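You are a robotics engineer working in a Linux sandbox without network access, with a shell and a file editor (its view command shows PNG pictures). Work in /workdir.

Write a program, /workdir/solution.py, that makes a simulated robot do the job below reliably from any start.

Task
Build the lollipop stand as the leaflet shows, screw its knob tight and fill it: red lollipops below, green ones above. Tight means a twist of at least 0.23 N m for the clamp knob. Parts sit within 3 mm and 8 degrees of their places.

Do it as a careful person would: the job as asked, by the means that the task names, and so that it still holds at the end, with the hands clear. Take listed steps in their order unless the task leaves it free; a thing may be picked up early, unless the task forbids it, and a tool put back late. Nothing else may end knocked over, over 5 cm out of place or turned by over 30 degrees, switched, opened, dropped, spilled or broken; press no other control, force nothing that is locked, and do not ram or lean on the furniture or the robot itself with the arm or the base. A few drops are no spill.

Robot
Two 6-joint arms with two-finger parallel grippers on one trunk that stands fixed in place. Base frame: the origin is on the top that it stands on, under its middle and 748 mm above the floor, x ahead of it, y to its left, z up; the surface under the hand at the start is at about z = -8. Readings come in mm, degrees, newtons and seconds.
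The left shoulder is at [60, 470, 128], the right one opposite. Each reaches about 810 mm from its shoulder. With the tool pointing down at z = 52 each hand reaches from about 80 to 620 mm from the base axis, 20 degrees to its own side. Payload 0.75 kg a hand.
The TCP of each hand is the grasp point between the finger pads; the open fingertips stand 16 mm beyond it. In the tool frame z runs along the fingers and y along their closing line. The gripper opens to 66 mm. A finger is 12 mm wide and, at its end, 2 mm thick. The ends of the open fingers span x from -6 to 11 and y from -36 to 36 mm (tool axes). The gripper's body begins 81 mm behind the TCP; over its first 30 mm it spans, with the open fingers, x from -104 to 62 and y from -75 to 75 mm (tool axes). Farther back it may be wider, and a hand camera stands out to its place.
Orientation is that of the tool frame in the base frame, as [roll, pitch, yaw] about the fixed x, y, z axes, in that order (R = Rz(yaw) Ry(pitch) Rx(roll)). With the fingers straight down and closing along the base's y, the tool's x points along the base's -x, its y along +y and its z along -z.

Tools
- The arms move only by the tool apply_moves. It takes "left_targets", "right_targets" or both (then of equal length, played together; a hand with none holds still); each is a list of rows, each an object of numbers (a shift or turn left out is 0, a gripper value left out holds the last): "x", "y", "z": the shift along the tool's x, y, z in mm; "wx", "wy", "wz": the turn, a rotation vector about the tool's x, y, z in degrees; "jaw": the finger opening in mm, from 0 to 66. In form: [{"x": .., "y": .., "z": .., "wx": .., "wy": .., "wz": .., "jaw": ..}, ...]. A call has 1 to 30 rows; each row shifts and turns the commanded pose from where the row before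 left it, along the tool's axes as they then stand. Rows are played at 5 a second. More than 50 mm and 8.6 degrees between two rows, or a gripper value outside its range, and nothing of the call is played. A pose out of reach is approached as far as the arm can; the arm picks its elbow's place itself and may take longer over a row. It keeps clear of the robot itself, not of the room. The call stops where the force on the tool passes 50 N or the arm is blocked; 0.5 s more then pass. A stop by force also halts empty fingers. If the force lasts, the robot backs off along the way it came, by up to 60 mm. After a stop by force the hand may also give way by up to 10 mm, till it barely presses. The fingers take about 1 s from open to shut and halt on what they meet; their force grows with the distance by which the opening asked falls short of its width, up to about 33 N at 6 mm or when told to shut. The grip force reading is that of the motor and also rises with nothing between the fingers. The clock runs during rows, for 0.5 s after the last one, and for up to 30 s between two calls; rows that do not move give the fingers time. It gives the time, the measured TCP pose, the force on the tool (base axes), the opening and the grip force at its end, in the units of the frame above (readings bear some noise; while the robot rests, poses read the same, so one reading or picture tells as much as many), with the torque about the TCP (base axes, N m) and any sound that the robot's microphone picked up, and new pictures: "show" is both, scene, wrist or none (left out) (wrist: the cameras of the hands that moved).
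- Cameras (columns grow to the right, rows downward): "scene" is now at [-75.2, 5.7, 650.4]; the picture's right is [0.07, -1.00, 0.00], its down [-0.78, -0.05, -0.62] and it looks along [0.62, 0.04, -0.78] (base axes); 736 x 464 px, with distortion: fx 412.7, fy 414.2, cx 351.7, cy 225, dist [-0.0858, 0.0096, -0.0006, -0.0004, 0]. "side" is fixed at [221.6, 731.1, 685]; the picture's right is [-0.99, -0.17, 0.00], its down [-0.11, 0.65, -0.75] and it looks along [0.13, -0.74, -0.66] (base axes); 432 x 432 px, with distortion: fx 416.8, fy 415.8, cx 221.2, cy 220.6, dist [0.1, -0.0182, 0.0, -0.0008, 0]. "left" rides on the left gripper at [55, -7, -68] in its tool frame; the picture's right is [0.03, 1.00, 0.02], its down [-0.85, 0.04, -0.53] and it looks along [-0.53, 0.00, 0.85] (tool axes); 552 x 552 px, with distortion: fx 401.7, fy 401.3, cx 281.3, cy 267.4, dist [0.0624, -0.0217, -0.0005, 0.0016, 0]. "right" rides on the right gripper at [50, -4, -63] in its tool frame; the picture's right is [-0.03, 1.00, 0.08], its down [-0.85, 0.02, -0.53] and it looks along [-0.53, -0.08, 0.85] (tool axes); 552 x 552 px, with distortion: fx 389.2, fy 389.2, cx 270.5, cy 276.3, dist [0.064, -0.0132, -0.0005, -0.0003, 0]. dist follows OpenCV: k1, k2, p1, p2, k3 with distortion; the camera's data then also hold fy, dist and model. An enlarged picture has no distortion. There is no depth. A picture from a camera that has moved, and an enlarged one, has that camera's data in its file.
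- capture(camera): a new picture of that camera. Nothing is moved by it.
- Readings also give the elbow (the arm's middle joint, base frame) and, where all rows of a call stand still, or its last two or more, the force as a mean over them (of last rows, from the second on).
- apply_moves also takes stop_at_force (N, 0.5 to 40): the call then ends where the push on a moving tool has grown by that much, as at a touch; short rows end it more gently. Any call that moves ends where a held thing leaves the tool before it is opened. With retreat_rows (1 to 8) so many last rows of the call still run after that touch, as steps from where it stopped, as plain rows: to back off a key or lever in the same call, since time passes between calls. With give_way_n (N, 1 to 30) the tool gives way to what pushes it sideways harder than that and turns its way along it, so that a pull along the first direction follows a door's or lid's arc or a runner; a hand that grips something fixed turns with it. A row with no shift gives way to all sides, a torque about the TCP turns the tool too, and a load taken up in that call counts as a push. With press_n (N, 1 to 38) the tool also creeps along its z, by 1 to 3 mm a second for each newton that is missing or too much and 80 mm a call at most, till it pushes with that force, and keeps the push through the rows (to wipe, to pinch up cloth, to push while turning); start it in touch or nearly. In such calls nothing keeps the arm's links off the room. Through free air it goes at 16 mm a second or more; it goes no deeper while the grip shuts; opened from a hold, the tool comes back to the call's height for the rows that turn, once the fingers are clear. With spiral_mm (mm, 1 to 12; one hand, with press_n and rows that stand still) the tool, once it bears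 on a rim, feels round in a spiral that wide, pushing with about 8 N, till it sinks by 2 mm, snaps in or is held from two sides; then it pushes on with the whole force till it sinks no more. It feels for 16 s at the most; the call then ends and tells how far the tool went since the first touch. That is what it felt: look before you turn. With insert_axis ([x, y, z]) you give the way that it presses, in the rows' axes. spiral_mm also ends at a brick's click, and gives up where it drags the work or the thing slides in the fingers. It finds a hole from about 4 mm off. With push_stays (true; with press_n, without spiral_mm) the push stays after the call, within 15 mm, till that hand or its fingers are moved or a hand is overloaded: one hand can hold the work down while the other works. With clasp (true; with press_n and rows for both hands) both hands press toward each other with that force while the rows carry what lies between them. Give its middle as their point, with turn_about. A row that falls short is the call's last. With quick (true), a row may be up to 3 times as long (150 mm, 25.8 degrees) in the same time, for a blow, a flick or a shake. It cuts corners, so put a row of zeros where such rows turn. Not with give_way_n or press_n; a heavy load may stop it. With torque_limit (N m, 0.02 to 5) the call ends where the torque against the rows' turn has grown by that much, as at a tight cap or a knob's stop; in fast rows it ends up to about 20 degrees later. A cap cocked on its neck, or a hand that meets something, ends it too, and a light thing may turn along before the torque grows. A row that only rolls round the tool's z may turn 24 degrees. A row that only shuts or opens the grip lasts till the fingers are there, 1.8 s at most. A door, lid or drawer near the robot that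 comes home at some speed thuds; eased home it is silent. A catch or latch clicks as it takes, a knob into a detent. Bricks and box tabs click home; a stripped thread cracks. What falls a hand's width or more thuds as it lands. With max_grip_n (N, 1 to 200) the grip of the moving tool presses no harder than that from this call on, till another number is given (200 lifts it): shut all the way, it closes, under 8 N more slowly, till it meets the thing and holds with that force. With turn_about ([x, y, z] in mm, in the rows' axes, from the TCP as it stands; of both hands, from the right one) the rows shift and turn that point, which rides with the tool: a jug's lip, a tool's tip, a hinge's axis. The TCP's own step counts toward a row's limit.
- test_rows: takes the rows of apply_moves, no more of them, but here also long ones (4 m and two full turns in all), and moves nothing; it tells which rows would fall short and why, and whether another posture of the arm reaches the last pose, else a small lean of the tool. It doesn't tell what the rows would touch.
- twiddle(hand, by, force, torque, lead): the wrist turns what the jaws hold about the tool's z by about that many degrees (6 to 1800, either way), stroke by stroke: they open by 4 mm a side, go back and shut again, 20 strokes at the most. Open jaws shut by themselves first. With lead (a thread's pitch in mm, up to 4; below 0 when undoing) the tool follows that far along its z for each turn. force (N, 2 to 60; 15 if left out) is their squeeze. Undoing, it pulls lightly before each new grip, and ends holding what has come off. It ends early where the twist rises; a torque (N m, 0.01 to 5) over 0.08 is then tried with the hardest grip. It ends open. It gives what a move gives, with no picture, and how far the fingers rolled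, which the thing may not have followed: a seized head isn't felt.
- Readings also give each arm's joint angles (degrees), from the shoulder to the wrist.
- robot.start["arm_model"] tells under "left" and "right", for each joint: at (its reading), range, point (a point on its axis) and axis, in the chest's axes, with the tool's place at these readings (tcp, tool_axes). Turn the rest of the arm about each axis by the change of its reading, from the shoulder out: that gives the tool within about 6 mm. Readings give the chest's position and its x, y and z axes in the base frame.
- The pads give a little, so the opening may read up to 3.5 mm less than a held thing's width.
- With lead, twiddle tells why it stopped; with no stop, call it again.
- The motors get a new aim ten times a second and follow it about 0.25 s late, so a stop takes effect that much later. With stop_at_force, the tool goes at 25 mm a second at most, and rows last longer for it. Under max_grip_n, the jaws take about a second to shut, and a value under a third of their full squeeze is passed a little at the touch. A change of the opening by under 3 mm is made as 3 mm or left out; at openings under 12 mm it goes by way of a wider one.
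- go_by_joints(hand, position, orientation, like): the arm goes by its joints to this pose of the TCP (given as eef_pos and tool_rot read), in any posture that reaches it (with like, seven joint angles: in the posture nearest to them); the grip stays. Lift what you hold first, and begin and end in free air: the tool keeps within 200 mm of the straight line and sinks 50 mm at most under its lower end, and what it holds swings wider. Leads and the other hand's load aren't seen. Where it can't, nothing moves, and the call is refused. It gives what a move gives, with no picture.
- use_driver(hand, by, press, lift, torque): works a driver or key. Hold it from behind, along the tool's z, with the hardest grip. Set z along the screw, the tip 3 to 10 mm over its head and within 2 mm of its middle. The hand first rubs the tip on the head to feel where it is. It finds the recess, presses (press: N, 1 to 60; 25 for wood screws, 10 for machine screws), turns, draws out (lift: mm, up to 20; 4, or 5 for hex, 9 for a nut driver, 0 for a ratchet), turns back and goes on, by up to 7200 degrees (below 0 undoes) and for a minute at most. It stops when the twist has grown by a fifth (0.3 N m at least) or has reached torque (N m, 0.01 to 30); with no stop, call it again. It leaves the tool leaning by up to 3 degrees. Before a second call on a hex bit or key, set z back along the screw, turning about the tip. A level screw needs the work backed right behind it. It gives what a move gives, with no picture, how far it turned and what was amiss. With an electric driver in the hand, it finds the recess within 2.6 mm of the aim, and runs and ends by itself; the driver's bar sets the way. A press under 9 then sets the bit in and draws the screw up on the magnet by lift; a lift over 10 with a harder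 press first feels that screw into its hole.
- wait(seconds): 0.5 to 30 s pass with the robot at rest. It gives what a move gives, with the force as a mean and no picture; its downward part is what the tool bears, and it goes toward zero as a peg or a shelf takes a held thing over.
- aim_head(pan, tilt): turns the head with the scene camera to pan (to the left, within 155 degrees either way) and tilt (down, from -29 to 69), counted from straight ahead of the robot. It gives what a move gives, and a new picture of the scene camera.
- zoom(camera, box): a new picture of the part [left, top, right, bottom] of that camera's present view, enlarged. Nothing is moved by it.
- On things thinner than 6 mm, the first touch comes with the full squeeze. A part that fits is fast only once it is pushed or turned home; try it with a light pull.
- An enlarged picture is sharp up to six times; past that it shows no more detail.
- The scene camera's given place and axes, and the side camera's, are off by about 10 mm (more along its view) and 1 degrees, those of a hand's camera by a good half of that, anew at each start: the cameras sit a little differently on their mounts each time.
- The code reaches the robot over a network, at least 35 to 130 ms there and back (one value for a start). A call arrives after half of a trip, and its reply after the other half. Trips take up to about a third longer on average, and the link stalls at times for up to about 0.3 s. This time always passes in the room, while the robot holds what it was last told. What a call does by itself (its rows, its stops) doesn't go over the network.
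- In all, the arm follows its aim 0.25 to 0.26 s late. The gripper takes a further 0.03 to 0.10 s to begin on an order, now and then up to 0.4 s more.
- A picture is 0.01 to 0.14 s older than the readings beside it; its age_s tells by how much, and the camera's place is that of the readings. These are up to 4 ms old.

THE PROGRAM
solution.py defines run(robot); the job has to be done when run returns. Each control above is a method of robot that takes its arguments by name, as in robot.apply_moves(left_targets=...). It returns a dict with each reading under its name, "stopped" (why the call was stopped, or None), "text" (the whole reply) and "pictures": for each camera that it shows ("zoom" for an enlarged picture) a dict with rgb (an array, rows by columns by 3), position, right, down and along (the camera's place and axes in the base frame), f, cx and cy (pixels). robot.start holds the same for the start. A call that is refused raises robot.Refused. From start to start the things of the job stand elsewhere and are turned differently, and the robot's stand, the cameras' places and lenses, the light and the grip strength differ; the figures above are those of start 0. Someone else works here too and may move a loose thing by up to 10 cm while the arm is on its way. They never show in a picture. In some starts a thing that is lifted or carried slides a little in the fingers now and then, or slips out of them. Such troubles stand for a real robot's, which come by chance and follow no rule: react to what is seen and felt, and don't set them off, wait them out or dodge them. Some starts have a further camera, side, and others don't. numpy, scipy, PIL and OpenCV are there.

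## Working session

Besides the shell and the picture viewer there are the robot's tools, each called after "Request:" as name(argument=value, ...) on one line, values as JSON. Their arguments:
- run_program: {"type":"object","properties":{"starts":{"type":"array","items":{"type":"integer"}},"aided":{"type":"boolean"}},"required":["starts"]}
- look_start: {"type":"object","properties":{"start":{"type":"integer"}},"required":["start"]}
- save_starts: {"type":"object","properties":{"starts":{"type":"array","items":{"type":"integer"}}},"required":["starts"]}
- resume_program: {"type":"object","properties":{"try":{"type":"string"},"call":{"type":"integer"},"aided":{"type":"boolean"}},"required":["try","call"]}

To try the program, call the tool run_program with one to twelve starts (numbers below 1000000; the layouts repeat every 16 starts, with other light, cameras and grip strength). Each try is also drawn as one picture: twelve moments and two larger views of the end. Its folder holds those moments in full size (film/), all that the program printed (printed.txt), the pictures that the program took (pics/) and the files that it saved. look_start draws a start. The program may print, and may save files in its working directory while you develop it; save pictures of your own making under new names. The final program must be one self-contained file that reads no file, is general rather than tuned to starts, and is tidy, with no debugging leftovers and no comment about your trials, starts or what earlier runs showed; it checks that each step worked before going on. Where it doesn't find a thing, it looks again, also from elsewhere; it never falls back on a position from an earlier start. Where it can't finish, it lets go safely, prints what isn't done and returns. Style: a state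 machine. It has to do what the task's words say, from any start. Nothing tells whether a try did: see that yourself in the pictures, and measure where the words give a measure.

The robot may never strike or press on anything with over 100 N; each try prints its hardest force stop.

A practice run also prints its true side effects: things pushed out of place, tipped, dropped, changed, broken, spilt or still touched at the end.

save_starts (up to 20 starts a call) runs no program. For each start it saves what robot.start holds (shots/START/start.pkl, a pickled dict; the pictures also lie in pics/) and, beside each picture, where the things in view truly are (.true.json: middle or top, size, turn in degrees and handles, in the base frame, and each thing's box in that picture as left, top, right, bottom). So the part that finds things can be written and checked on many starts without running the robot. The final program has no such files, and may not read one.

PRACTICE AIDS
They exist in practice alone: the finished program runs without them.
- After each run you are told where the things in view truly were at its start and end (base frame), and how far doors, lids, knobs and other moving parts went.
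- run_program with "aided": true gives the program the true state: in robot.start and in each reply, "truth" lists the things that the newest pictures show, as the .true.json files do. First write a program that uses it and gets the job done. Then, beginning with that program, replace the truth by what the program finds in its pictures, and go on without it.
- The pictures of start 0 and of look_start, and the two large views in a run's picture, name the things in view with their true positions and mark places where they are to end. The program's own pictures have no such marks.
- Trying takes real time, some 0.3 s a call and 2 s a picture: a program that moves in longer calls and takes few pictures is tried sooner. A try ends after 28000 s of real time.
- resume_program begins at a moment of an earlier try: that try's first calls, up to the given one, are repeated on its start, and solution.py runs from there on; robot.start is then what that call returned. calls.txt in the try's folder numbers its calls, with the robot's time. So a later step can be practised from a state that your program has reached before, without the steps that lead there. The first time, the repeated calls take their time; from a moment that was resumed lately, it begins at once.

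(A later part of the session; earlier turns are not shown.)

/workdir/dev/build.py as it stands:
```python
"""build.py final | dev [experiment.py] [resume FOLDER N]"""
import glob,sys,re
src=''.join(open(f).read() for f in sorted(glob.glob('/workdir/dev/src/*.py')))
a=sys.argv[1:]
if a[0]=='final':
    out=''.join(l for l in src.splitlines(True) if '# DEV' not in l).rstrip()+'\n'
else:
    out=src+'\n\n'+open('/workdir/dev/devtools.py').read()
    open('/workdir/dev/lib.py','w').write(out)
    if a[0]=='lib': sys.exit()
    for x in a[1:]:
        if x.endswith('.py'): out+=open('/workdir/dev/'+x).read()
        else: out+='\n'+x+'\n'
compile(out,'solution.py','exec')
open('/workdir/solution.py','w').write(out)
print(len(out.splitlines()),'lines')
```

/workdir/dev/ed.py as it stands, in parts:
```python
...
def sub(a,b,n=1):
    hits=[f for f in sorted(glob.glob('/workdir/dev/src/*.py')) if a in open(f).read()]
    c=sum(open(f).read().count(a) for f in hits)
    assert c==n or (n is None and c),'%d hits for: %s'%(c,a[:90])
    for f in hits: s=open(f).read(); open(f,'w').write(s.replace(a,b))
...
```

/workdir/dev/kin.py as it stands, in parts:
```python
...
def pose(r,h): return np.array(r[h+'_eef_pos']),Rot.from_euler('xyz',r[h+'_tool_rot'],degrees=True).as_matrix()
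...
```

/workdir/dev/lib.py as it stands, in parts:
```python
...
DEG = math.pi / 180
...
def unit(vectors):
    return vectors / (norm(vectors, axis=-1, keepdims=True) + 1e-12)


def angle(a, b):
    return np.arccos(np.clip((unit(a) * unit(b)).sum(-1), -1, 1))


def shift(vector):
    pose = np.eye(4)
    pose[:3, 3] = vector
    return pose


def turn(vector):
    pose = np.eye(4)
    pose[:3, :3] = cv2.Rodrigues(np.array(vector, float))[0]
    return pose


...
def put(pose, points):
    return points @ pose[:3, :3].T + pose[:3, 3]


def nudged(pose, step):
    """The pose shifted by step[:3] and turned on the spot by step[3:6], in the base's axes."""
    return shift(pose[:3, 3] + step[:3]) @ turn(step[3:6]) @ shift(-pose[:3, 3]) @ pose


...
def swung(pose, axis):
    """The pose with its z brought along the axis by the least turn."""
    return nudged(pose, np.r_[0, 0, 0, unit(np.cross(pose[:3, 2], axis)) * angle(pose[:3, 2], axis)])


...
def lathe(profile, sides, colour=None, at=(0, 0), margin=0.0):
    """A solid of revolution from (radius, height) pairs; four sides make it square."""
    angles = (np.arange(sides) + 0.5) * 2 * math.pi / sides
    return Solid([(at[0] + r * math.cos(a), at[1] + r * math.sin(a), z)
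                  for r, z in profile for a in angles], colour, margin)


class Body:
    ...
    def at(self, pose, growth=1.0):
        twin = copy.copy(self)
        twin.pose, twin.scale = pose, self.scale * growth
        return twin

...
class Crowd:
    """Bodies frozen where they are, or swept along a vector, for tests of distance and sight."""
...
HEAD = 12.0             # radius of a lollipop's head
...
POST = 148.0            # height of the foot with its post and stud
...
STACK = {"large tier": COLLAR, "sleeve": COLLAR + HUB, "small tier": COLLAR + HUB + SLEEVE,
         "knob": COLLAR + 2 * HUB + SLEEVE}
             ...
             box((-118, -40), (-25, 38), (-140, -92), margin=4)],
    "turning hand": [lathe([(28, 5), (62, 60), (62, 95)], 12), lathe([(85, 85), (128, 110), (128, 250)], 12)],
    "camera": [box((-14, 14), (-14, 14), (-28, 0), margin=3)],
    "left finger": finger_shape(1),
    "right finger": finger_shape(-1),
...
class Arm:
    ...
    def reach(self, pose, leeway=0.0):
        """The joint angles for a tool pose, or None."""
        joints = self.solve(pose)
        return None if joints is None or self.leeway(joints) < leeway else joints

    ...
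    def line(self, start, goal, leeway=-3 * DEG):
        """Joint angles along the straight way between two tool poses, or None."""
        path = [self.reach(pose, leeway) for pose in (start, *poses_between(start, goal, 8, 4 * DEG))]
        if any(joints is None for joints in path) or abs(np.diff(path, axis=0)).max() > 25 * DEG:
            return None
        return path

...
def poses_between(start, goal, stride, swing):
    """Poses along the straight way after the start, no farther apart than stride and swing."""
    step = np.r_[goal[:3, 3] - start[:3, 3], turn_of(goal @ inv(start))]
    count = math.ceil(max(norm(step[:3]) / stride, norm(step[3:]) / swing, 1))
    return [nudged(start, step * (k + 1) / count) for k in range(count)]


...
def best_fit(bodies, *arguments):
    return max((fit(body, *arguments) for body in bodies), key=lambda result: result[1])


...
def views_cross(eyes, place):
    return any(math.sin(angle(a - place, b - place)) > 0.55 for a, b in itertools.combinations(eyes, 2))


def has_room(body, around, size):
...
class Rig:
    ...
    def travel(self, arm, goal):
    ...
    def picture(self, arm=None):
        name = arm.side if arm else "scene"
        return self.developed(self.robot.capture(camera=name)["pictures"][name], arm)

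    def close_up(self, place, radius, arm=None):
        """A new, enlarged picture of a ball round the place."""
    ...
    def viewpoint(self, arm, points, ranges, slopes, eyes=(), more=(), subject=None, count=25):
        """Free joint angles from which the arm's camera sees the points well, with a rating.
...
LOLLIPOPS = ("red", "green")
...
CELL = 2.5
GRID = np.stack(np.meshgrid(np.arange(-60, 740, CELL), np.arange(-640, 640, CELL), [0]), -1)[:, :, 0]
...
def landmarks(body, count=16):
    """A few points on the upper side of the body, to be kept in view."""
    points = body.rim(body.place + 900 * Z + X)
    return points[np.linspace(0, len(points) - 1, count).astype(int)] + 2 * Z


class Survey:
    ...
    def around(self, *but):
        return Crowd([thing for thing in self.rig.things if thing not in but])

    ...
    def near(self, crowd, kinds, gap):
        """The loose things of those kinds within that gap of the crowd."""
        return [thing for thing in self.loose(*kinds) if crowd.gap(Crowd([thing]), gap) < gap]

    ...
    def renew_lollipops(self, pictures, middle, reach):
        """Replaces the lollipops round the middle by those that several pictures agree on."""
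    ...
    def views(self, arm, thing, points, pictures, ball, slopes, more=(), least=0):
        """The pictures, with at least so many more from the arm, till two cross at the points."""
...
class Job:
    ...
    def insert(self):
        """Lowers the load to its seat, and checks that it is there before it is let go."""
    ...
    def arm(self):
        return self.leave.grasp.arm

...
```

```bash
cd /workdir/dev; cat src/70_survey.py
```

```text
# ---------------------------------------------------------------- what lies on the table

LOLLIPOPS = ("red", "green")

# How a thing shows from above: the colour, half length and radius of its patch, and the height
# on its axis of the patch's middle.  Then the share of its outline that must fit, and the ways
# it can rest: how far it is tipped, and which headings to try, in degrees.
Look = namedtuple("Look", "kind colour length radius middle enough rests")
LOOKS = [
    Look("large tier", "yellow", 0, 75, 4, 0.35, {0: range(0, 90, 10), 180: [0, 30, 60]}),
    Look("foot", "red", 0, 61, 9, 0.3, {0: [0, 30, 60]}),
    Look("small tier", "blue", 0, 45, 5, 0.35, {0: range(0, 90, 15), 180: [0, 30, 60]}),
    Look("holder", "wood", 82, 22, 7, 0.3, {0: [0], 90: [0, 180]}),
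    Look("sleeve", "dark", 0, 7.5, SLEEVE, 0.5, {0: [0]}),
    Look("knob", "dark", 0, 17, 13, 0.48, {0: [0], 180: [0], 90: range(0, 360, 30)}),
    Look("sleeve", "odd", 7, 14, SLEEVE / 2, 0.5, {90: range(60, 121, 20)}),
]
CELL = 2.5
GRID = np.stack(np.meshgrid(np.arange(-60, 740, CELL), np.arange(-640, 640, CELL), [0]), -1)[:, :, 0]


def colour_map(picture, colour, height, known):
    """Where the colour shows on a level plane, leaving out what the known bodies cover."""
    rgb = picture.colours(GRID + height * Z) + 5
    covered = np.zeros(picture.size[::-1], np.uint8)
    for corners in known.corners + picture.screens.corners:
        if put(inv(picture.pose), corners)[:, 2].min() > 5:
            outline = cv2.convexHull(picture.pixels(corners).round().astype(np.int32))
            cv2.fillConvexPoly(covered, outline, 1)
    covered = cv2.remap(covered, picture.pixels(GRID + height * Z).astype(np.float32), None,
                        cv2.INTER_NEAREST, borderValue=1)
    free = cv2.dilate(covered, np.ones((3, 3))) == 0
    if colour in ("red", "yellow", "blue"):
        return is_colour(rgb, colour) & free
    plain = is_colour(rgb, "metal") & free
    if not plain.any():
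        return plain
    balanced = 128 * rgb / np.median(rgb[plain], axis=0)
    if colour == "wood":
        return is_colour(balanced, "wood") & free
    smooth = np.where(plain[..., None], np.minimum(balanced, 255), 128).astype(np.uint8)
    contrast = np.log(balanced / (cv2.medianBlur(smooth, 27) + 1))
    if colour == "dark":
        return np.clip(-contrast.mean(2) / 0.7, -0.3, 1) * plain
    return np.minimum(norm(contrast, axis=2) / 0.3, 1) * plain


def patches(shown, look, count):
    """The poses on the grid at which the map looks most like the thing's patch."""
    half = math.ceil((look.length + 1.6 * look.radius) / CELL)
    x, y = np.meshgrid(*[np.arange(-half, half + 1) * CELL] * 2)
    headings = np.arange(0, 180, 6 if look.length else 180) * DEG
    matches = []
    for heading in headings:
        c, s = math.cos(heading), math.sin(heading)
        out = np.hypot(np.maximum(abs(c * x + s * y) - look.length, 0), c * y - s * x) / look.radius
        inside, ring = out < 1, (out > 1.15) & (out < 1.6)
        kernel = inside / inside.sum() - ring / ring.sum()
        matches.append(cv2.filter2D(shown.astype(np.float32), -1, kernel))
    best, which = np.max(matches, 0), np.argmax(matches, 0)
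    for _ in range(count):
        cell = np.unravel_index(best.argmax(), best.shape)
        if best[cell] < 0.15:
            return
        trace("patch", look.colour, GRID[cell], best[cell]) if VERBOSE else 0  # DEV
        yield shift(GRID[cell]) @ turn(Z * headings[which[cell]])
        best[norm(GRID - GRID[cell], axis=2) < look.length + 1.5 * look.radius] = 0


def resting(body, level):
    """The body lowered or raised till it rests on the table."""
    return body.at(shift(Z * (level - Crowd([body]).low[:, 2].min())) @ body.pose)


def guesses_at(look, patch, picture, level, scale):
    """The ways in which a thing could rest so as to make that patch in the picture."""
    bearing = picture.bearings(picture.pixels(patch[:3, 3] + (level + look.middle) * Z))
    for tip, headings in look.rests.items():
        for heading in headings:
            pose = patch @ turn(Z * heading * DEG) @ turn(X * tip * DEG)
            body = resting(Body(look.kind, pose, scale), level)
            middle = body.outward(look.middle * Z)
            yield body.at(shift(picture.on_level(bearing, middle[2]) - middle) @ body.pose)


def extent(body):
    """The middle and the radius of a ball round the body."""
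    corners = np.vstack(Crowd([body]).corners)
    middle = (corners.min(0) + corners.max(0)) / 2
    return middle, norm(corners - middle, axis=1).max()


def landmarks(body, count=16):
    """A few points on the upper side of the body, to be kept in view."""
    points = body.rim(body.place + 900 * Z + X)
    return points[np.linspace(0, len(points) - 1, count).astype(int)] + 2 * Z


class Survey:
    """Keeps rig.things true to what the cameras see.  Those in stand are built in."""

    def __init__(self, rig):
        self.rig, self.stand, self.scale = rig, [], None
        self.before = None      # the head's picture at the last survey
        self.inspected = []     # finds that were looked at closely
        self.phantoms = []      # those of them that were not borne out
        self.unsearched = []    # what is left of the present search

    def loose(self, *kinds):
        return [thing for thing in self.rig.things if thing.kind in kinds and thing not in self.stand]

    def built(self, kind):
        return [thing for thing in self.stand if thing.kind == kind]

    def around(self, *but):
        return Crowd([thing for thing in self.rig.things if thing not in but])

    def burdens(self, thing):
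        """The lollipops that lie or lean on the thing, and what a large tier would cover."""
        rising = Crowd([thing.at(shift(6 * Z) @ thing.pose)], 40 * Z)
        found = self.near(rising, LOLLIPOPS, 0.01)
        if thing.kind == "large tier":
            found += self.near(Crowd([thing.at(self.stand[0].pose)], POST * Z), [*STACK, *LOLLIPOPS], 15)
            found += self.near(Crowd([RESERVE]), LOLLIPOPS, 15)
        return [other for other in found if other is not thing]

    def near(self, crowd, kinds, gap):
        """The loose things of those kinds within that gap of the crowd."""
        return [thing for thing in self.loose(*kinds) if crowd.gap(Crowd([thing]), gap) < gap]

    def forget(self, thing):
        for group in (self.rig.things, self.stand):
            if thing in group:
                group.remove(thing)

    def find_leaflet(self, album):
        """Finds the leaflet's board in the head's picture, and then in the hands' as well."""
        picture, nothing = self.rig.picture(), Crowd([])
        poses = [shift([x, y, self.rig.level]) @ turn(Z * heading * DEG) for x in range(440, 700, 40)
                 for y in range(-300, 301, 60) for heading in (-24, -8, 8, 24)]
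        fits = sorted((fit(Body("leaflet", pose), [picture], nothing, (15, 20, 0), 5 * Z, 0.04)
                       for pose in poses), key=lambda result: -result[1])
        rim = landmarks(fits[0][0], 40)
        pictures = [picture, *sorted(album, key=lambda seen: -seen.shows(rim, nothing).sum())[:8]]
        board, _ = best_fit([board for board, _ in fits[:20]], pictures, nothing, (5, 8, 0), Z, 0.03)
        for doubt in (4, 2, 1):
            board, share = fit(board, pictures, nothing, (2 * doubt, 2 * doubt, 0.3),
                               0.5 * doubt * Z, 0.006 * doubt)
        trace("leaflet", board.place, board.scale, share)  # DEV
        self.rig.things.append(board)

    def find(self, look, picture, level):
        """The best fit of a thing that rests at that level, or None."""
        rig, around = self.rig, self.around()
        known = Crowd(rig.things + rig.room[1:])
        shown = colour_map(picture, look.colour, level + look.middle, known)
        grow, best = 0 if self.scale else 0.05, (None, look.enough)
        for patch in patches(shown, look, 4):
            if not self.may_lie_at(look.kind, patch[:3, 3]):
                continue
            middle = patch[:3, 3] + (level + look.middle) * Z
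            close = [rig.close_up(middle, look.length + look.radius + 45, picture.arm)]
            guesses = guesses_at(look, patch, picture, level, self.scale or 1)
            body, _ = best_fit(guesses, close, around, (4, 4, 0), 5 * Z, grow)
            result = fit(body, close, around, (1, 1, 0.5), 2 * Z, grow / 5)
            trace("find", look.kind, result[0].place, result[0].axis, result[0].scale, result[1])  # DEV
            best = max(best, result, key=lambda result: result[1])
            if best[1] > look.enough + 0.12:
                break
        return best[0]

    def add_parts(self, picture, looks):
        for look in looks:
            known = sum(thing.kind == look.kind for thing in self.rig.things)
            for _ in range(known, 2 if look.kind == "holder" else 1):
                if body := self.find(look, picture, self.rig.level):
                    self.rig.things.append(body)
                    if not self.scale:
                        self.set_scale(body.scale)

    def set_scale(self, scale):
        """Calibration took the table to be one HEAD under the heads; their size corrects that."""
        self.scale = scale
        for body in (self.rig.table, *self.rig.things):
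            body.pose = shift(HEAD * (1 - scale) * Z) @ body.pose

    def add_lollipops(self, picture):
        """Adds each new head at the lowest place in its line of sight where there is room."""
        rig = self.rig
        height = rig.level + HEAD * self.scale
        for colour in LOLLIPOPS:
            for bearing in find_heads(picture, colour, height + 10, 0.3):
                heads = [thing.place for thing in rig.things if thing.kind == colour]
                if any(norm(np.cross(put(inv(picture.pose), head), bearing)) < HEAD for head in heads):
                    continue
                around, fixed = self.around(), self.around(*self.loose(*LOLLIPOPS))
                places = picture.on_level(bearing, height + np.arange(0, 125, 3)[:, None])
                places = places[~fixed.hides(picture.eye, places + 9 * Z)]
                heads = (Body(colour + " head", shift(place), self.scale) for place in places)
                head = next((head for head in heads if has_room(head, fixed, 0.75)), None)
                if head is None or not self.may_lie_at(colour, head.place):
                    continue
                body, share = fit_lollipop([Body(colour, head.pose, self.scale)],
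                                           [rig.close_up(head.place, 80, picture.arm)],
                                           around, (2, 2, 0.5), self.stick_ways)
                trace("find", colour, body.place, body.axis, share)  # DEV
                if share > 0.36:
                    rig.things.append(body)

    def renew_lollipops(self, pictures, middle, reach):
        """Replaces the lollipops round the middle by those that several pictures agree on."""
        rig, radius, old = self.rig, HEAD * self.scale, self.loose(*LOLLIPOPS)
        fixed = [thing for thing in rig.things if thing not in old]
        steps = np.arange(-reach, reach, 3.5)
        layer = middle * (1, 1, 0) + np.stack(np.meshgrid(steps, steps, 0), -1).reshape(-1, 3)
        layers = [layer + z * Z for z in np.arange(rig.level + radius, middle[2] + 75, 3.5)]
        heads, new = [], []
        for colour in LOLLIPOPS:
            heads += crossed_heads(colour, self.scale, layers, pictures, fixed + heads)
        for lollipop in old:
            votes = [head_votes(lollipop.kind, radius, lollipop.place[None], picture,
                                Crowd(fixed + heads), Crowd(heads)) for picture in pictures]
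            if sum(votes) < -0.3 or any(norm(head.place - lollipop.place) < 1.6 * radius for head in heads):
                self.forget(lollipop)
        for head in heads:
            guess = Body(head.kind.split()[0], head.pose, self.scale)
            around = Crowd(fixed + [other for other in heads if other is not head])
            new.append(fit_lollipop([guess], pictures, around, 2, self.stick_ways)[0])
        rig.things += new
        return new

    def stick_ways(self, head):
        """The ways in which a stick can point from the head without going into the table."""
        ways = all_ways()
        return ways[head[2] + ways[:, 2] * STICK * self.scale > self.rig.level - 1]

    def add_all(self, picture):
        """Adds what the picture shows and is not yet known, the plainest things first."""
        self.add_parts(picture, [look for look in LOOKS if look.colour in COLOURS])
        if self.scale:
            self.add_lollipops(picture)
            self.add_parts(picture, [look for look in LOOKS if look.colour not in COLOURS])

    def update(self):
        """With the arms parked: drops the things that have moved, and finds what is missing."""
        picture = self.rig.picture()
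        for thing in self.loose(*(look.kind for look in LOOKS), *LOLLIPOPS):
            if self.before and has_moved(thing, self.before, picture):
                self.forget(thing)
        self.before = picture
        if self.stand:
            self.follow_stand(picture)
        for lollipop in self.built("red") + self.built("green"):
            points = lollipop.place + 6 * all_ways(40)
            if (picture.shows(points, self.around(lollipop)).all()
                    and not is_colour(picture.colours(points[None]), lollipop.kind).any()):
                self.forget(lollipop)
        self.add_all(picture)

    def search(self, kind):
        """Looks all over the table with the hands' cameras, till a thing of that kind shows."""
        rig = self.rig
        self.unsearched = self.unsearched or self.hiding_places()
        while self.unsearched:
            place, radius, slopes = self.unsearched.pop(0)
            arm = rig.nearest(place)
            rig.travel(arm.other, PARKED)
            points = place + 20 * Z + all_ways(20) * (radius, radius, 0)
            _, joints = rig.viewpoint(arm, points, (280, 420), slopes)
            if joints is not None:
                rig.travel(arm, joints)
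                self.add_all(rig.picture(arm))
            if self.loose(kind):
                return True
        self.phantoms = []
        return False

    def hiding_places(self):
        """Patches of the table to look at, each with its radius and the slopes of the view."""
        nooks = [foot.outward(65 * way) for foot in self.stand[:1] for way in (X, Y, -X, -Y)]
        nooks += [board.outward([90, y, 0]) for board in self.loose("leaflet") for y in (-200, 200)]
        plains = [np.array([x, y, self.rig.level]) for x in (450, 600, 280, 100)
                  for y in (480, 290, 100, -100, -290, -480)]
        return [(place, 20, (20, 40)) for place in nooks] + [(place, 70, (45, 88)) for place in plains]

    def follow_stand(self, picture):
        """Finds the stand again, wherever it has been pushed or turned."""
        rig, foot = self.rig, self.stand[0]
        if self.fit_stand([rig.close_up(foot.outward(70 * Z), 120)], [foot.pose]):
            return
        marker = (self.built("large tier") or [foot])[0]
        look = next(look for look in LOOKS if look.kind == marker.kind)
        shown = colour_map(picture, look.colour, marker.place[2] + look.middle, Crowd([]))
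        for patch in patches(shown, look, 2):
            pose = shift(rig.level * Z) @ patch
            poses = [pose @ turn(Z * heading * DEG) for heading in range(0, 360, 15)]
            if self.fit_stand([rig.close_up(put(pose, 70 * Z), 140)], poses, 8):
                return
        raise Setback("the stand is not to be seen upright")

    def frame(self, *hidden_by):
        """The foot and the tiers on it as one body, and the crowd of all that may hide it."""
        parts = [part for part in self.stand if part.kind in ("foot", *SOCKETS)]
        return joined(parts), Crowd([*hidden_by, *(set(self.rig.things) - set(parts))])

    def fit_stand(self, pictures, poses, slide=3, hidden_by=()):
        """Moves the stand's model to its best fit near those poses, if there is a good one."""
        frame, around = self.frame(*hidden_by)
        found, share = best_fit([frame.at(pose) for pose in poses], pictures, around,
                                (slide, slide, 0), 3 * Z)
        trace("stand", found.place - frame.place, turn_of(found.pose @ inv(frame.pose))[2] / DEG, share)  # DEV
        if share < 0.35:
            return False
        for part in self.stand:
            part.pose = found.pose @ inv(frame.pose) @ part.pose
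        for colour, kind in BEARERS.items():
            for tier in self.built(kind):
                found, _ = fit(tier, pictures, self.around(tier), 0, 3 * Z)
                for part in (*self.built(colour), tier):
                    part.pose = found.pose @ inv(tier.pose) @ part.pose
        return True

    def on_stand(self, pictures, thing):
        """The pictures centred on the stand, whose heading they then correct."""
        pictures = centred(pictures, *self.frame(thing), 2, 2 * Z)
        if not self.fit_stand(pictures, [self.stand[0].pose], 0.2, [thing]):
            raise Setback("the stand is no longer where it was")
        return pictures

    def views(self, arm, thing, points, pictures, ball, slopes, more=(), least=0):
        """The pictures, with at least so many more from the arm, till two cross at the points."""
        around, middle = self.around(thing), points.mean(0)
        for taken in range(2):
            eyes = [seen.eye for seen in pictures if seen.shows(points, around).mean() > 0.55]
            if taken >= least and views_cross(eyes, middle):
                break
            rating, joints = self.rig.viewpoint(arm, points, (170, 300), slopes, eyes, more, thing)
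            trace("view", arm.side, len(eyes), rating)  # DEV
            if rating < 0.5:
                _, joints = self.rig.viewpoint(arm, points, (170, 480), (10, 85), eyes, more, thing, 60)
            if joints is None:
                raise Setback(f"the {arm.side} hand finds no place to look from")
            self.rig.travel(arm, joints)
            pictures = pictures + [self.rig.close_up(*ball, arm)]
        return pictures

    def refit(self, thing, pictures):
        """The thing fitted anew, and the share that fits.  A stick may have swung far."""
        around = self.around(thing)
        swing = 0 if thing.kind == "knob" else 2.5      # black on black, its tilt does not show
        near = fit(thing, pictures, around, 2.5, swing)
        if thing.kind in LOLLIPOPS:
            ways = all_ways()[angle(all_ways(), -thing.axis) < 60 * DEG]
            far = fit_lollipop([thing], pictures, around, 3, lambda head: ways)
        else:
            far = fit(thing, pictures, around, 5, 3 * swing)
        trace("  refit", near[1], far[1])  # DEV
        found, share = far if far[1] > near[1] + 0.04 else near
        if thing.kind not in SOCKETS:
            found.pose = shift(found.place - thing.place) @ swung(thing.pose, found.axis)
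        return found, share

    def spot(self, thing, pose, arm, slide=(1.5, 1.5, 0)):
        """The thing as the hand's camera sees it near that pose, or None."""
        picture = self.rig.picture(arm)
        found, share = fit(thing.at(pose), [picture], self.around(thing), slide, 0)
        trace("spot", found.place - pose[:3, 3], share)  # DEV
        show("spot", [picture], [found])  # DEV
        return found if share > 0.2 else None

    def inspect(self, thing):
        """Looks at a loose thing from several sides.  Gives it as it truly lies, or None."""
        rig, (middle, radius) = self.rig, extent(thing)
        arm = rig.nearest(thing.place)
        rig.travel(arm.other, PARKED)
        self.inspected.append(copy.copy(thing))
        ball = (thing.place, 90) if thing.kind in LOLLIPOPS else (middle, radius + 35)
        pictures, found = [rig.close_up(*ball)], thing
        if thing.kind in LOLLIPOPS:
            for least in (2, 1):
                pictures = self.views(arm, thing, landmarks(thing), pictures, ball, (35, 85), (), least)
                alike = [new for new in self.renew_lollipops(pictures, thing.place, 60) if new.kind == thing.kind]
                if found := min(alike, key=lambda new: norm(new.place - thing.place), default=None):
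                    break
        else:
            pictures = self.views(arm, thing, landmarks(thing), pictures, ball, (35, 85))
            thing.pose = fit(thing, pictures, self.around(thing), (2, 2, 0), 3 * Z)[0].pose
            self.renew_lollipops(pictures, middle, radius + 15)
        if found and self.confirm(found, pictures):
            return found
        show("phantom", pictures, [thing], ball)  # DEV
        self.forget(found or thing)
        self.phantoms.append(thing)
        return None

    def confirm(self, thing, pictures):
        """Fits how the thing is turned, with each view centred on it.  Tells whether it fits."""
        around = self.around(thing)
        pictures = centred(pictures, thing, around, 1)
        headings = range(0, 90, 10) if thing.kind == "foot" else [0]
        guesses = [thing.at(thing.pose @ turn(Z * heading * DEG)) for heading in headings]
        found, share = best_fit(guesses, pictures, around, (0.3, 0.3, 0),
                                1 if thing.kind in LOLLIPOPS else 3 * Z)
        trace("inspect", thing.kind, found.place, found.place - self.inspected[-1].place, found.axis, angle(found.axis, self.inspected[-1].axis) / DEG, turn_of(found.pose)[2] / DEG, len(pictures), share)  # DEV
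        show("inspect", pictures, [found] + [o for o in self.rig.things if o is not thing], (extent(found)[0], extent(found)[1] + 15))  # DEV
        thing.pose = found.pose
        return share > 0.35 and any(picture.arm for picture in pictures)

    def visits(self, thing):
        """How often the thing has been inspected where it lies."""
        return sum(other.kind == thing.kind and norm(other.place - thing.place) < 18
                   for other in self.inspected)

    def may_lie_at(self, kind, place):
        """Whether the place is over the table, and no find there has turned out to be false."""
        on_table = -60 < place[0] < 780 and abs(place[1]) < 660
        return on_table and not any(kind == other.kind and norm((place - other.place)[:2]) < 15
                                    for other in self.phantoms)


def has_moved(thing, before, now):
    """Whether two pictures from one place differ along the thing's outline."""
    points = thing.rim(now.eye)
    change = np.log((now.colours(points[None]) + 15) / (before.colours(points[None]) + 15))
    lighting = np.median(np.log((now.rgb[::8, ::8] + 15.0) / (before.rgb[::8, ::8] + 15.0)), axis=(0, 1))
    return (norm(change - lighting, axis=2) > 0.3).mean() > 0.1
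```

```bash
cd /workdir/dev; cat src/80_planner.py src/50_rig.py; cat ed.py
```

```text
# ---------------------------------------------------------------------------- planning

BACK = 55.0     # length of the straight way on which open fingers come and go
HOVER = 20.0    # how far over the post or socket a load is looked at
RESERVE = Body("reserve", np.eye(4))    # round the robot's trunk, which it takes no hand into

# Where on its axis a thing is gripped, how wide it is there, how far beyond the TCP that is, the
# tool's headings and tilts to try as it rests on the table, in degrees, and what the grip costs.
Grip = namedtuple("Grip", "height width bite headings tilts risk", defaults=[0])
GRIPS = {
    "large tier": [Grip(18, 30.2, 8, range(0, 90, 15), (35, 28, 42, 15, 0))],
    "small tier": [Grip(18, 30.2, 7, (45, 30, 60, 0), (0, 15, 30, 42))],
    "sleeve": [Grip(27, 27.0, 5, [0], (0, 15, 30, 42, 52, 65, 90))],
    "knob": [Grip(14, 29.6, 6, [0], (0, 15, 28, 38, 52, 65, 90, 128, 142))],
    **dict.fromkeys(LOLLIPOPS, [
        Grip(0, None, 9, (0, 18, -18, 36, -36), (38, 28, 47, 60, 81, *range(15, -61, -15))),
        Grip(0, None, 11.5, range(-48, 49, 12), range(-70, 111, 15), 0.25),
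        Grip(0, None, 11.5, (-62, -55, 55, 62), range(-70, 111, 10), 0.5)]),
}
STICK_GRIPS = [Grip(height, 3.4, bite, [0], tilts) for height in range(-28, -60, -6)
               for bite, tilts in ((12.5, [0]), (14, (20, -20)), (15.5, (40, -40, 55, -55)))]
SOCKET_GRIP = Grip(18, 12.4, 9, (0, 25, -25, 50, -50), (45, 35, 55))

# A grasp is an arm, the thing's pose in its tool frame, and the width between its fingers.
Grasp = namedtuple("Grasp", "arm hold width risk", defaults=[0])
# A seat is a place in the frame of the part that bears it, and how deep a thing goes in there.
Seat = namedtuple("Seat", "bearer place depth")
# A site is a thing's pose, and the shifts that lead from it into free air.
Site = namedtuple("Site", "pose way seat", defaults=[None])
# A move takes or leaves a thing at a site.
Move = namedtuple("Move", "cost grasp site tool opening")


def grasps(thing, grip, arms, place=0 * Z):
    """The ways to hold the thing with a grip on its axis or at a place beside it."""
    axes = shift(-thing.place) @ thing.pose @ turn(Z * math.atan2(place[1], place[0]))
    if thing.kind in LOLLIPOPS:
        axes = axes @ turn(-Y * LYING)
    for tilt, heading, flip in itertools.product(grip.tilts, grip.headings, (0, math.pi)):
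        tool = (shift(thing.outward(place + grip.height * Z)) @ axes @ turn(Z * heading * DEG)
                @ turn(Y * (180 + tilt) * DEG) @ turn(Z * flip) @ shift(-grip.bite * Z))
        hold = inv(tool) @ thing.pose
        width = grip.width or np.ptp(thing.solids[0].corners @ hold[1, :3])
        for arm in arms:
            yield Grasp(arm, hold, width * thing.scale, grip.risk)


def free_seats(kind, stand):
    """Where on the stand a thing of that kind belongs."""
    if kind in STACK:
        return [Seat(stand[0], STACK[kind] * Z, (POST - STACK[kind]) * stand[0].scale)]
    tier = next(part for part in stand if part.kind == BEARERS[kind])
    seats = [Seat(tier, place + (DISC + STICK) * Z, (SOCKET - DISC) * tier.scale)
             for place in SOCKETS[tier.kind]]
    return [seat for seat in seats
            if all(norm(part.place - seated(seat)[:3, 3]) > HEAD for part in stand)]


def seated(seat):
    return seat.bearer.pose @ shift(seat.place * seat.bearer.scale)


def cheapest(moves):
    return min(filter(None, moves), key=lambda move: move.cost, default=None)


def tightness(room, enough):
    return max(1 - room / enough, 0) ** 2


class Planner:
    """Finds how one thing can be taken, and how it can be brought to a seat or laid down."""

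    def __init__(self, rig, thing, seats=(), more=()):
        self.rig, self.thing = rig, thing
        self.others = [other for other in (*rig.room[1:], *rig.things, *more) if other is not thing]
        self.obstacles = {arm: Crowd(self.others + arm.other.bodies(PARKED))
                          for arm in rig.arms}
        self.grasps = [grasp for grip in GRIPS[thing.kind] for grasp in grasps(thing, grip, rig.arms)]
        self.goals = [Site(seated(seat), [(seat.depth + HOVER) * Z], seat) for seat in seats]
        self.mounts = {}

    def rate(self, grasp, site):
        """The move at the site with that grasp, or None if the arm cannot make it."""
        arm, tool, path = grasp.arm, site.pose @ inv(grasp.hold), []
        if tool[2, 2] > 0:
            return None
        for step in (0 * Z, -BACK * tool[:3, 2], *site.way, site.way[-1] / 2):
            path.append(arm.reach(shift(step) @ tool, 2 * DEG))
            if path[-1] is None or abs(path[-1] - path[0]).max() > 50 * DEG:
                return None
        strain = grasp.risk + 0.7 * tightness(min(map(arm.leeway, path)), 14 * DEG)
        strain += 0.5 * sum(norm((tool - old)[:3] / (0.5, 0.5, 0.5, 12)) < 1 for old in self.rig.tried)
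        beneath = Crowd([self.rig.table, RESERVE] + [self.thing.at(site.pose)] * (not arm.load))
        spares, moves = [(18, strain), (9, strain + 0.15)], []
        if norm(tool[:2, 3]) < 100:     # fingers that are wide open keep farther from the trunk
            spares.append((62 - grasp.width, strain + 0.2))
        if grasp.width < 5:             # a stick, which a finger may nudge
            spares.append((5, strain + 0.5))
        for spare, cost in spares:
            hand = Crowd(arm.bodies(path[0], grasp.width + spare)[:4], -BACK * tool[:3, 2])
            own = hand.gap(beneath, 3)
            room = hand.gap(self.obstacles[arm], 7) if own > 0.2 else 0
            if room > 0.2:
                cost += 0.4 * tightness(own, 3) + tightness(room, 7)
                moves.append(Move(cost, grasp, site, tool, grasp.width + spare))
            if room == 7:
                break
        if not moves:
            return None
        *limbs, upper_arm = arm.bodies(path[0], grasp.width)
        room = Crowd(limbs[:4]).gap(Crowd([upper_arm]), 7)
        for a, b in zip([0 * Z, *site.way], site.way):
            swept = Crowd([limb.at(shift(a) @ limb.pose) for limb in limbs], b - a)
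            room = swept.gap(self.obstacles[arm], room)
        move = cheapest(moves)
        return move._replace(cost=move.cost + tightness(room, 7)) if room > 0.2 else None

    def best(self, grasp, sites):
        """The cheapest move at any of the sites, with the thing turned about its axis at will."""
        best, spins = None, range(0, 360, 90 if self.thing.kind in SOCKETS else 15)
        for spin, site in itertools.product(spins, sites):
            turned = site._replace(pose=site.pose @ turn(Z * spin * DEG))
            best = cheapest([best, self.rate(grasp, turned)])
            if best and best.cost < 0.05:
                break
        return best

    def mount(self, grasp):
        """The move that brings the thing to a seat with that grasp, or None."""
        screws = self.thing.kind != "knob" or grasp.hold[2, 2] < -0.999
        if id(grasp) not in self.mounts:
            self.mounts[id(grasp)] = self.best(grasp, self.goals) if screws else None
        return self.mounts[id(grasp)]

    def options(self, site):
        """The moves that take the thing at the site, and the cheapest pair that mounts it."""
        takes, best, least = [], None, math.inf
        for grasp in self.grasps:
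            if least < 0.25 or any(take.cost < 1.5 * grasp.risk for take in takes):
                break
            if take := self.best(grasp, [site]):
                takes.append(take)
                mount = take.cost < least and self.mount(grasp)
                if mount and take.cost + mount.cost < least:
                    best, least = (take, mount), take.cost + mount.cost
        return sorted(takes, key=lambda take: take.cost), best, least

    def steadying(self, arm):
        """The move by which the arm holds the thing, a tier, by a socket, or None."""
        return cheapest(self.rate(grasp, Site(self.thing.pose, [0 * Z]))
                        for place in SOCKETS[self.thing.kind]
                        for grasp in grasps(self.thing, SOCKET_GRIP, [arm], place))

    def dragging(self):
        """The move that draws the thing, a lollipop, by its stick to where it is freer, or None."""
        thing, others = self.thing, Crowd(self.others)

        def freedom(way):
            return min(Crowd([thing.at(shift(part * way) @ thing.pose)]).gap(others, 35) / part
                       for part in (0.2, 0.4, 0.7, 1))

        ahead = 40 * unit(thing.axis * (1, 1, 0)) + Z
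        ways = sorted((put(turn(Z * heading * DEG), ahead) for heading in range(-120, 121, 20)),
                      key=freedom, reverse=True)
        takes = (self.best(grasp, [Site(thing.pose, [Z])]) for grip in STICK_GRIPS
                 for grasp in grasps(thing, grip, self.rig.arms))
        return cheapest(self.rate(take.grasp, take.site._replace(way=[way]))
                        for take in filter(None, takes) for way in ways[:4])

    def way_out(self):
        """Straight up, or first out from under whatever is not to be moved."""
        fixed = Crowd([other for other in self.others if other.kind not in LOLLIPOPS])
        for length, heading in itertools.product((0, 15, 30, 45, 60, 80), range(0, 360, 30)):
            aside = put(turn(Z * heading * DEG), length * X)
            raised = self.thing.at(shift(aside + 6 * Z) @ self.thing.pose)
            if Crowd([raised], 45 * Z).gap(fixed, 5) > (4 if length else 0.01):
                return [aside + Z, aside + 50 * Z] if length else [50 * Z]
        return [50 * Z]

    def spots(self, slant=0, count=400):
        """Sites on the table with free room round them, first near its middle.

        With a slant, the thing may be off its resting pose by that much, and topple a little."""
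        others, kind = Crowd(self.others), self.thing.kind
        for ease in np.linspace(0, 1, count):
            tip = 90 * DEG if self.thing.axis[2] < -0.5 or slant and kind not in SOCKETS else 0
            if kind in LOLLIPOPS:
                tip = LYING + slant * RANDOM.uniform(-0.5, 1)
            place = [250, 0, 0] + RANDOM.uniform(-1, 1, 3) * (130 + 40 * ease, 200 + 200 * ease, 0)
            pose = turn(Z * RANDOM.uniform(0, 2 * math.pi)) @ turn(Y * tip)
            body = resting(self.thing.at(shift(place) @ pose), self.rig.level + 1.5 + 5 * slant)
            room = 55 - 35 * ease
            if Crowd([body], 200 * Z).gap(others, room) >= room:
                yield Site(body.pose, [40 * Z])

    def lay(self, grasp):
        """A move that lays the thing down as it is held, or None."""
        sites = itertools.chain(*(self.spots(slant * DEG, 200) for slant in (0, 30, 80)))
        return cheapest(itertools.islice(filter(None, (self.best(grasp, [site]) for site in sites)), 6))

    def plan(self):
        """A move that takes the thing and one that mounts it or lays it down better, or None."""
        takes, direct, cost = self.options(Site(self.thing.pose, self.way_out()))
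        best, least, tried = direct, cost - 0.5, 0
        for site in self.spots():
            if not takes or least < takes[0].cost + 0.3 + 0.05 * tried:
                break
            for take in (takes[0], takes[RANDOM.integers(len(takes))]):
                if lay := self.best(take.grasp, [site]):
                    onward = min(self.options(site)[2], 3) if self.goals else 0
                    if take.cost + lay.cost + onward < least:
                        best, least = (take, lay), take.cost + lay.cost + onward
                    tried += 1
                    break
            tried += 0.25
        if takes and not best and (lay := self.lay(takes[0].grasp)):
            best = takes[0], lay
        trace("plan", self.thing.kind, "takes", len(takes), "direct", cost, "tried", tried, *([*[(m.grasp.arm.side, round(m.cost, 2), m.site.pose[:3, 3].round(), m.tool[:3, 2]) for m in best], "axis", best[0].grasp.hold[:3, 2], "width", best[0].grasp.width, "way", *best[0].site.way] if best else []))  # DEV
        return best


# ------------------------------------------------------------------- the robot as a whole

BERTH = 10.0    # kept free, beyond the margins, on the way through the air


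class Rig:
    """Both arms and the cameras, and the bodies that the arms must keep clear of."""

    def __init__(self, robot):
        self.robot = robot
        self.arms = left, right = Arm(robot, "left"), Arm(robot, "right")
        left.other, right.other = right, left
        self.table = Body("table", shift(-6 * Z))
        self.room = [self.table, Body("room", np.eye(4))]
        self.room += [Body("mount", arm.shoulder) for arm in self.arms]
        self.things = []
        self.tried = []     # tool poses at which a grip has been tried
        self.head = Picture(robot.aim_head(pan=0, tilt=60)["pictures"]["scene"])

    @property
    def level(self):
        """The height of the table's top."""
        return self.table.place[2]

    def nearest(self, place):
        return min(self.arms, key=lambda arm: norm(arm.shoulder[:3, 3] - place))

    def obstacles(self, arm, more=()):
        other = arm.other
        return Crowd([*self.room, *self.things, *other.bodies(), *other.carried(), *more])

    def clearance(self, arm, joints, obstacles, enough=BERTH):
        """The free room round the arm and its load, toward the room and its own upper arm."""
        *moving, forearm, upper_arm = arm.bodies(joints)
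        hand = Crowd(moving + arm.carried(joints))
        enough = hand.gap(Crowd([upper_arm]), hand.gap(obstacles, enough))
        return Crowd([forearm]).gap(obstacles, enough)

    def routes(self, arm, goal):
        """Lists of joint angles that lead the arm to the goal clear of everything."""
        obstacles, start = self.obstacles(arm), arm.joints
        ends = [(end, self.clearance(arm, end, obstacles) - 1) for end in (start, goal)]
        if ends[1][1] < -2:
            return

        def free(a, b):
            stations = np.linspace(a, b, math.ceil(norm(b - a) / (2 * DEG)) + 2)
            for joints in RANDOM.permutation(stations):
                wanted = min(BERTH, *(room + 0.4 * norm(joints - end) / DEG for end, room in ends))
                if self.clearance(arm, joints, obstacles) < wanted:
                    return False
            return True

        def raised(joints, noise):
            """Joint angles with the hand higher and drawn in toward the shoulder."""
            via = joints + RANDOM.normal(size=6) * noise
            via[1:3] += RANDOM.uniform(0.1, 1) * (PARKED - joints)[1:3] * RANDOM.uniform(0.5, 1, 2)
            via[1] -= RANDOM.uniform(0, 15) * DEG
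            return np.clip(via, LOWEST + arm.error, HIGHEST + arm.error)

        if free(start, goal):
            yield [start, goal]
        firsts, seconds = [start], [goal]
        for noise in np.linspace(0, 30 * DEG, 100):
            if free(start, first := raised(start, noise)):
                firsts.append(first)
                if free(first, goal):
                    yield [start, first, goal]
            if free(second := raised(goal, noise), goal):
                seconds.append(second)
                if free(start, second):
                    yield [start, second, goal]
            if min(len(firsts), len(seconds)) > 1 and free(firsts[-1], seconds[-1]):
                yield [start, firsts[-1], seconds[-1], goal]

    def travel(self, arm, goal):
        if abs(goal - arm.joints).max() < 0.7 * DEG:
            return
        if not arm.anchored:
            arm.anchor()
        path = next(filter(arm.allows, itertools.islice(self.routes(arm, goal), 12)), None)
        if path is None:
            arm.anchored = False
            raise Setback(f"no free way for the {arm.side} arm")
        arm.trim = np.zeros(6)
        for leg in zip(path, path[1:]):
            arm.follow(leg, FAST)
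        trace("  travel miss", (arm.tool - arm.tool_at(goal))[:3, 3]) if norm((arm.tool - arm.tool_at(goal))[:3, 3]) > 6 else 0  # DEV
        if norm((arm.tool - arm.tool_at(goal))[:3, 3]) > BERTH:
            arm.anchor()
            arm.follow([arm.joints, goal], SLOW)

    def withdraw(self, arm):
        """Draws a hand out into free air: a load straight up, empty fingers backward."""
        way, obstacles = Z if arm.load else -arm.tool[:3, 2], self.obstacles(arm)
        goal, widest = None, self.clearance(arm, arm.joints, obstacles)
        for length in range(10, 170, 10):
            pose = shift(length * way) @ arm.tool
            joints = arm.reach(pose, -2 * DEG)
            if joints is None or widest >= BERTH:
                break
            room = self.clearance(arm, joints, obstacles)
            if room > widest:
                goal, widest = pose, room
            elif room < min(widest - 1, 1):
                break
        if goal is not None:
            arm.slide(goal)

    def park(self):
        for arm in sorted(self.arms, key=lambda arm: -arm.tool[2, 3]):
            self.travel(arm, PARKED)

    def developed(self, data, arm):
        """A picture just taken by a hand's camera or, with no arm, by the head's."""
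        screens = arm.bodies()[:2] if arm else []
        screens += [body for other in self.arms if other is not arm for body in other.bodies()]
        return Picture(data, arm.tool @ arm.camera if arm else self.head.pose, screens, arm)

    def picture(self, arm=None):
        name = arm.side if arm else "scene"
        return self.developed(self.robot.capture(camera=name)["pictures"][name], arm)

    def close_up(self, place, radius, arm=None):
        """A new, enlarged picture of a ball round the place."""
        lens = arm.lens if arm else self.head
        ways = unit(np.array(list(itertools.product((-1, 0, 1), repeat=3))))
        pixels = lens.pixels(place + radius * ways, arm.tool @ arm.camera if arm else None)
        low = np.clip(pixels.min(0), 0, lens.size - 40).astype(int)
        high = np.clip(pixels.max(0) + 1, low + 40, lens.size).astype(int)
        reply = self.robot.zoom(camera=arm.side if arm else "scene", box=low.tolist() + high.tolist())
        return self.developed(reply["pictures"]["zoom"], arm)

    def viewpoint(self, arm, points, ranges, slopes, eyes=(), more=(), subject=None, count=25):
        """Free joint angles from which the arm's camera sees the points well, with a rating.

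        The view should cross those from the other eyes, and keep clear of more bodies."""
        obstacles = self.obstacles(arm, more)
        things = [thing for thing in self.things if thing.kind != "headroom" and thing is not subject]
        screens = Crowd([*things, *arm.other.bodies(), *more])
        middle, options = points.mean(0), []
        for _ in range(60 * count):
            slope, heading = RANDOM.uniform(*slopes) * DEG, RANDOM.uniform(0, 2 * math.pi)
            sight = put(turn(Z * heading) @ turn(Y * slope), X)
            eye = middle - RANDOM.uniform(*ranges) * sight
            camera = pointing(eye, sight) @ turn(Z * RANDOM.uniform(0, 2 * math.pi))
            camera = camera @ turn(-X * RANDOM.uniform(0, 18) * DEG)
            joints = arm.reach(camera @ inv(arm.camera), 3 * DEG)
            if joints is None or self.clearance(arm, joints, obstacles, 2 * BERTH) < 2 * BERTH:
                continue
            seen = arm.lens.covers(points, 25, camera) & ~screens.hides(eye, points)
            seen &= ~Crowd(arm.bodies(joints)[:2]).hides(eye, points, 2)
            effort = 0.04 * abs(joints - arm.joints).max()
            crossing = min([0.8] + [norm(np.cross(sight, unit(middle - other))) for other in eyes])
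            options.append((seen.mean() - (0.8 - crossing) - effort, joints))
            if len(options) == count:
                break
        return max(options, key=lambda option: option[0], default=(-math.inf, None))


import glob
def sub(a,b,n=1):
    hits=[f for f in sorted(glob.glob('/workdir/dev/src/*.py')) if a in open(f).read()]
    c=sum(open(f).read().count(a) for f in hits)
    assert c==n or (n is None and c),'%d hits for: %s'%(c,a[:90])
    for f in hits: s=open(f).read(); open(f,'w').write(s.replace(a,b))
def between(a,z,b):
    """replaces from a up to (not including) z"""
    hits=[f for f in sorted(glob.glob('/workdir/dev/src/*.py')) if a in open(f).read()]
    assert len(hits)==1 and open(hits[0]).read().count(a)==1,'hits %s for: %s'%(hits,a[:90])
    s=open(hits[0]).read(); i=s.index(a); j=s.index(z,i+len(a)) if z else len(s); open(hits[0],'w').write(s[:i]+b+s[j:])
```

```bash
cd /workdir/dev; cat > e.py <<'EOF'
from ed import *
sub('''    return nudged(pose, np.r_[0, 0, 0, unit(np.cross(pose[:3, 2], axis)) * angle(pose[:3, 2], axis)])
''','''    swing = unit(np.cross(pose[:3, 2], axis)) * angle(pose[:3, 2], axis)
    return nudged(pose, np.r_[0, 0, 0, swing])
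''')
sub('''    "turning hand": [lathe([(28, 5), (62, 60), (62, 95)], 12), lathe([(85, 85), (128, 110), (128, 250)], 12)],
''','''    "turning hand": [lathe([(28, 5), (62, 60), (62, 95)], 12),
                     lathe([(85, 85), (128, 110), (128, 250)], 12)],
''')
sub('''        path = [self.reach(pose, leeway) for pose in (start, *poses_between(start, goal, 8, 4 * DEG))]
''','''        poses = [start, *poses_between(start, goal, 8, 4 * DEG)]
        path = [self.reach(pose, leeway) for pose in poses]
''')
sub('''    return any(math.sin(angle(a - place, b - place)) > 0.55 for a, b in itertools.combinations(eyes, 2))
''','''    return any(math.sin(angle(a - place, b - place)) > 0.55
               for a, b in itertools.combinations(eyes, 2))
''')
sub('''        reply = self.robot.zoom(camera=arm.side if arm else "scene", box=low.tolist() + high.tolist())
''','''        reply = self.robot.zoom(camera=arm.side if arm else "scene", box=np.r_[low, high].tolist())
''')
sub('''        things = [thing for thing in self.things if thing.kind != "headroom" and thing is not subject]
''','''        things = [body for body in self.things if body.kind != "headroom" and body is not subject]
''')
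sub('''GRID = np.stack(np.meshgrid(np.arange(-60, 740, CELL), np.arange(-640, 640, CELL), [0]), -1)[:, :, 0]
''','''GRID = np.stack(np.meshgrid(np.arange(-60, 740, CELL), np.arange(-640, 640, CELL), 0), -1)[:, :, 0]
''')
sub('''        return [thing for thing in self.rig.things if thing.kind in kinds and thing not in self.stand]
''','''        return [body for body in self.rig.things if body.kind in kinds and body not in self.stand]
''')
sub('''            found += self.near(Crowd([thing.at(self.stand[0].pose)], POST * Z), [*STACK, *LOLLIPOPS], 15)
''','''            covered = Crowd([thing.at(self.stand[0].pose)], POST * Z)
            found += self.near(covered, [*STACK, *LOLLIPOPS], 15)
''')
sub('''        poses = [shift([x, y, self.rig.level]) @ turn(Z * heading * DEG) for x in range(440, 700, 40)
                 for y in range(-300, 301, 60) for heading in (-24, -8, 8, 24)]
''','''        poses = [shift([x, y, self.rig.level]) @ turn(Z * heading * DEG)
                 for x in range(440, 700, 40) for y in range(-300, 301, 60)
                 for heading in (-24, -8, 8, 24)]
''')
sub('''        board, _ = best_fit([board for board, _ in fits[:20]], pictures, nothing, (5, 8, 0), Z, 0.03)
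''','''        board, _ = best_fit([body for body, _ in fits[:20]], pictures, nothing, (5, 8, 0), Z, 0.03)
''')
sub('''                heads = [thing.place for thing in rig.things if thing.kind == colour]
                if any(norm(np.cross(put(inv(picture.pose), head), bearing)) < HEAD for head in heads):
''','''                known = [put(inv(picture.pose), thing.place) for thing in rig.things
                         if thing.kind == colour]
                if any(norm(np.cross(head, bearing)) < HEAD for head in known):
''')
sub('''            if sum(votes) < -0.3 or any(norm(head.place - lollipop.place) < 1.6 * radius for head in heads):
''','''            renewed = any(norm(head.place - lollipop.place) < 1.6 * radius for head in heads)
            if renewed or sum(votes) < -0.3:
''')
sub('''        return [(place, 20, (20, 40)) for place in nooks] + [(place, 70, (45, 88)) for place in plains]
''','''        return ([(place, 20, (20, 40)) for place in nooks]
                + [(place, 70, (45, 88)) for place in plains])
''')
sub('''        around, middle = self.around(thing), points.mean(0)
''','''        rig, around, middle = self.rig, self.around(thing), points.mean(0)
''')
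sub('''            rating, joints = self.rig.viewpoint(arm, points, (170, 300)''','''            rating, joints = rig.viewpoint(arm, points, (170, 300)''')
sub('''                _, joints = self.rig.viewpoint(arm, points, (170, 480)''','''                _, joints = rig.viewpoint(arm, points, (170, 480)''')
sub('''            self.rig.travel(arm, joints)
            pictures = pictures + [self.rig.close_up(*ball, arm)]
''','''            rig.travel(arm, joints)
            pictures = pictures + [rig.close_up(*ball, arm)]
''')
sub('''        pictures, found = [rig.close_up(*ball)], thing
''','''        pictures, marks, found = [rig.close_up(*ball)], landmarks(thing), thing
''')
sub('''                pictures = self.views(arm, thing, landmarks(thing), pictures, ball, (35, 85), (), least)
                alike = [new for new in self.renew_lollipops(pictures, thing.place, 60) if new.kind == thing.kind]
''','''                pictures = self.views(arm, thing, marks, pictures, ball, (35, 85), (), least)
                alike = [new for new in self.renew_lollipops(pictures, thing.place, 60)
                         if new.kind == thing.kind]
''')
sub('''self.views(arm, thing, landmarks(thing), pictures, ball, (35, 85))''','''self.views(arm, thing, marks, pictures, ball, (35, 85))''')
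EOF
python e.py; python build.py final; awk 'length>100{print FILENAME": "FNR": "$0}' ../solution.py
cat > unused.py <<'EOF'
import ast,collections,re
src=open('/workdir/solution.py').read()
t=ast.parse(src)
loads=collections.Counter()
for n in ast.walk(t):
    if isinstance(n,ast.Name) and isinstance(n.ctx,ast.Load): loads[n.id]+=1
    if isinstance(n,ast.Attribute) and isinstance(n.ctx,ast.Load): loads[n.attr]+=1
for n in ast.walk(t):
    if isinstance(n,(ast.FunctionDef,ast.ClassDef)) and not loads[n.name] and not n.name.startswith('__'): print('unused def',n.name)
    if isinstance(n,ast.Attribute) and isinstance(n.ctx,ast.Store) and not loads[n.attr]: print('unused attr',n.attr,n.lineno)
    if isinstance(n,(ast.Import,ast.ImportFrom)):
        for a in n.names:
            if not loads[(a.asname or a.name)]: print('unused import',a.name)
for n in t.body:
    if isinstance(n,ast.Assign):
        for m in ast.walk(n):
            if isinstance(m,ast.Name) and isinstance(m.ctx,ast.Store) and not loads[m.id]: print('unused global',m.id)
import builtins
glob={n.name for n in t.body if isinstance(n,(ast.FunctionDef,ast.ClassDef))}|{m.id for n in t.body if isinstance(n,ast.Assign) for x in n.targets for m in ast.walk(x) if isinstance(m,ast.Name)}|{a.asname or a.name for n in t.body if isinstance(n,(ast.Import,ast.ImportFrom)) for a in n.names}|set(dir(builtins))
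def check(f):
    st={m.id for m in ast.walk(f) if isinstance(m,ast.Name) and isinstance(m.ctx,ast.Store)}|{a.arg for m in ast.walk(f) if isinstance(m,ast.arguments) for a in m.args+m.kwonlyargs+([m.vararg] if m.vararg else [])+([m.kwarg] if m.kwarg else [])}|{m.name for m in ast.walk(f) if isinstance(m,(ast.FunctionDef,ast.ExceptHandler)) and m is not f and m.name}
    ld={m.id for m in ast.walk(f) if isinstance(m,ast.Name) and isinstance(m.ctx,ast.Load)}
    for x in st-ld-{'_','self'}: print('unused local',f.name,x)
    for x in ld-st-glob: print('UNDEFINED',f.name,x)
for n in t.body:
    if isinstance(n,ast.FunctionDef): check(n)
    if isinstance(n,ast.ClassDef):
        for m in n.body:
            if isinstance(m,ast.FunctionDef): check(m)
EOF
python unused.py; python build.py dev; cd /workdir; OMP_NUM_THREADS=1 python -c "
import sys; sys.path.insert(0,'dev')
import lib; print(lib.GRID.shape, lib.GRID.dtype)"
```

```text
2310 lines
../solution.py: 1616:     lighting = np.median(np.log((now.rgb[::8, ::8] + 15.0) / (before.rgb[::8, ::8] + 15.0)), axis=(0, 1))
../solution.py: 1698:         self.grasps = [grasp for grip in GRIPS[thing.kind] for grasp in grasps(thing, grip, rig.arms)]
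../solution.py: 1712:         strain += 0.5 * sum(norm((tool - old)[:3] / (0.5, 0.5, 0.5, 12)) < 1 for old in self.rig.tried)
../solution.py: 1819:         return cheapest(itertools.islice(filter(None, (self.best(grasp, [site]) for site in sites)), 6))
unused local find_leaflet share
unused local refit head
2479 lines
(512, 320, 3) float64
```

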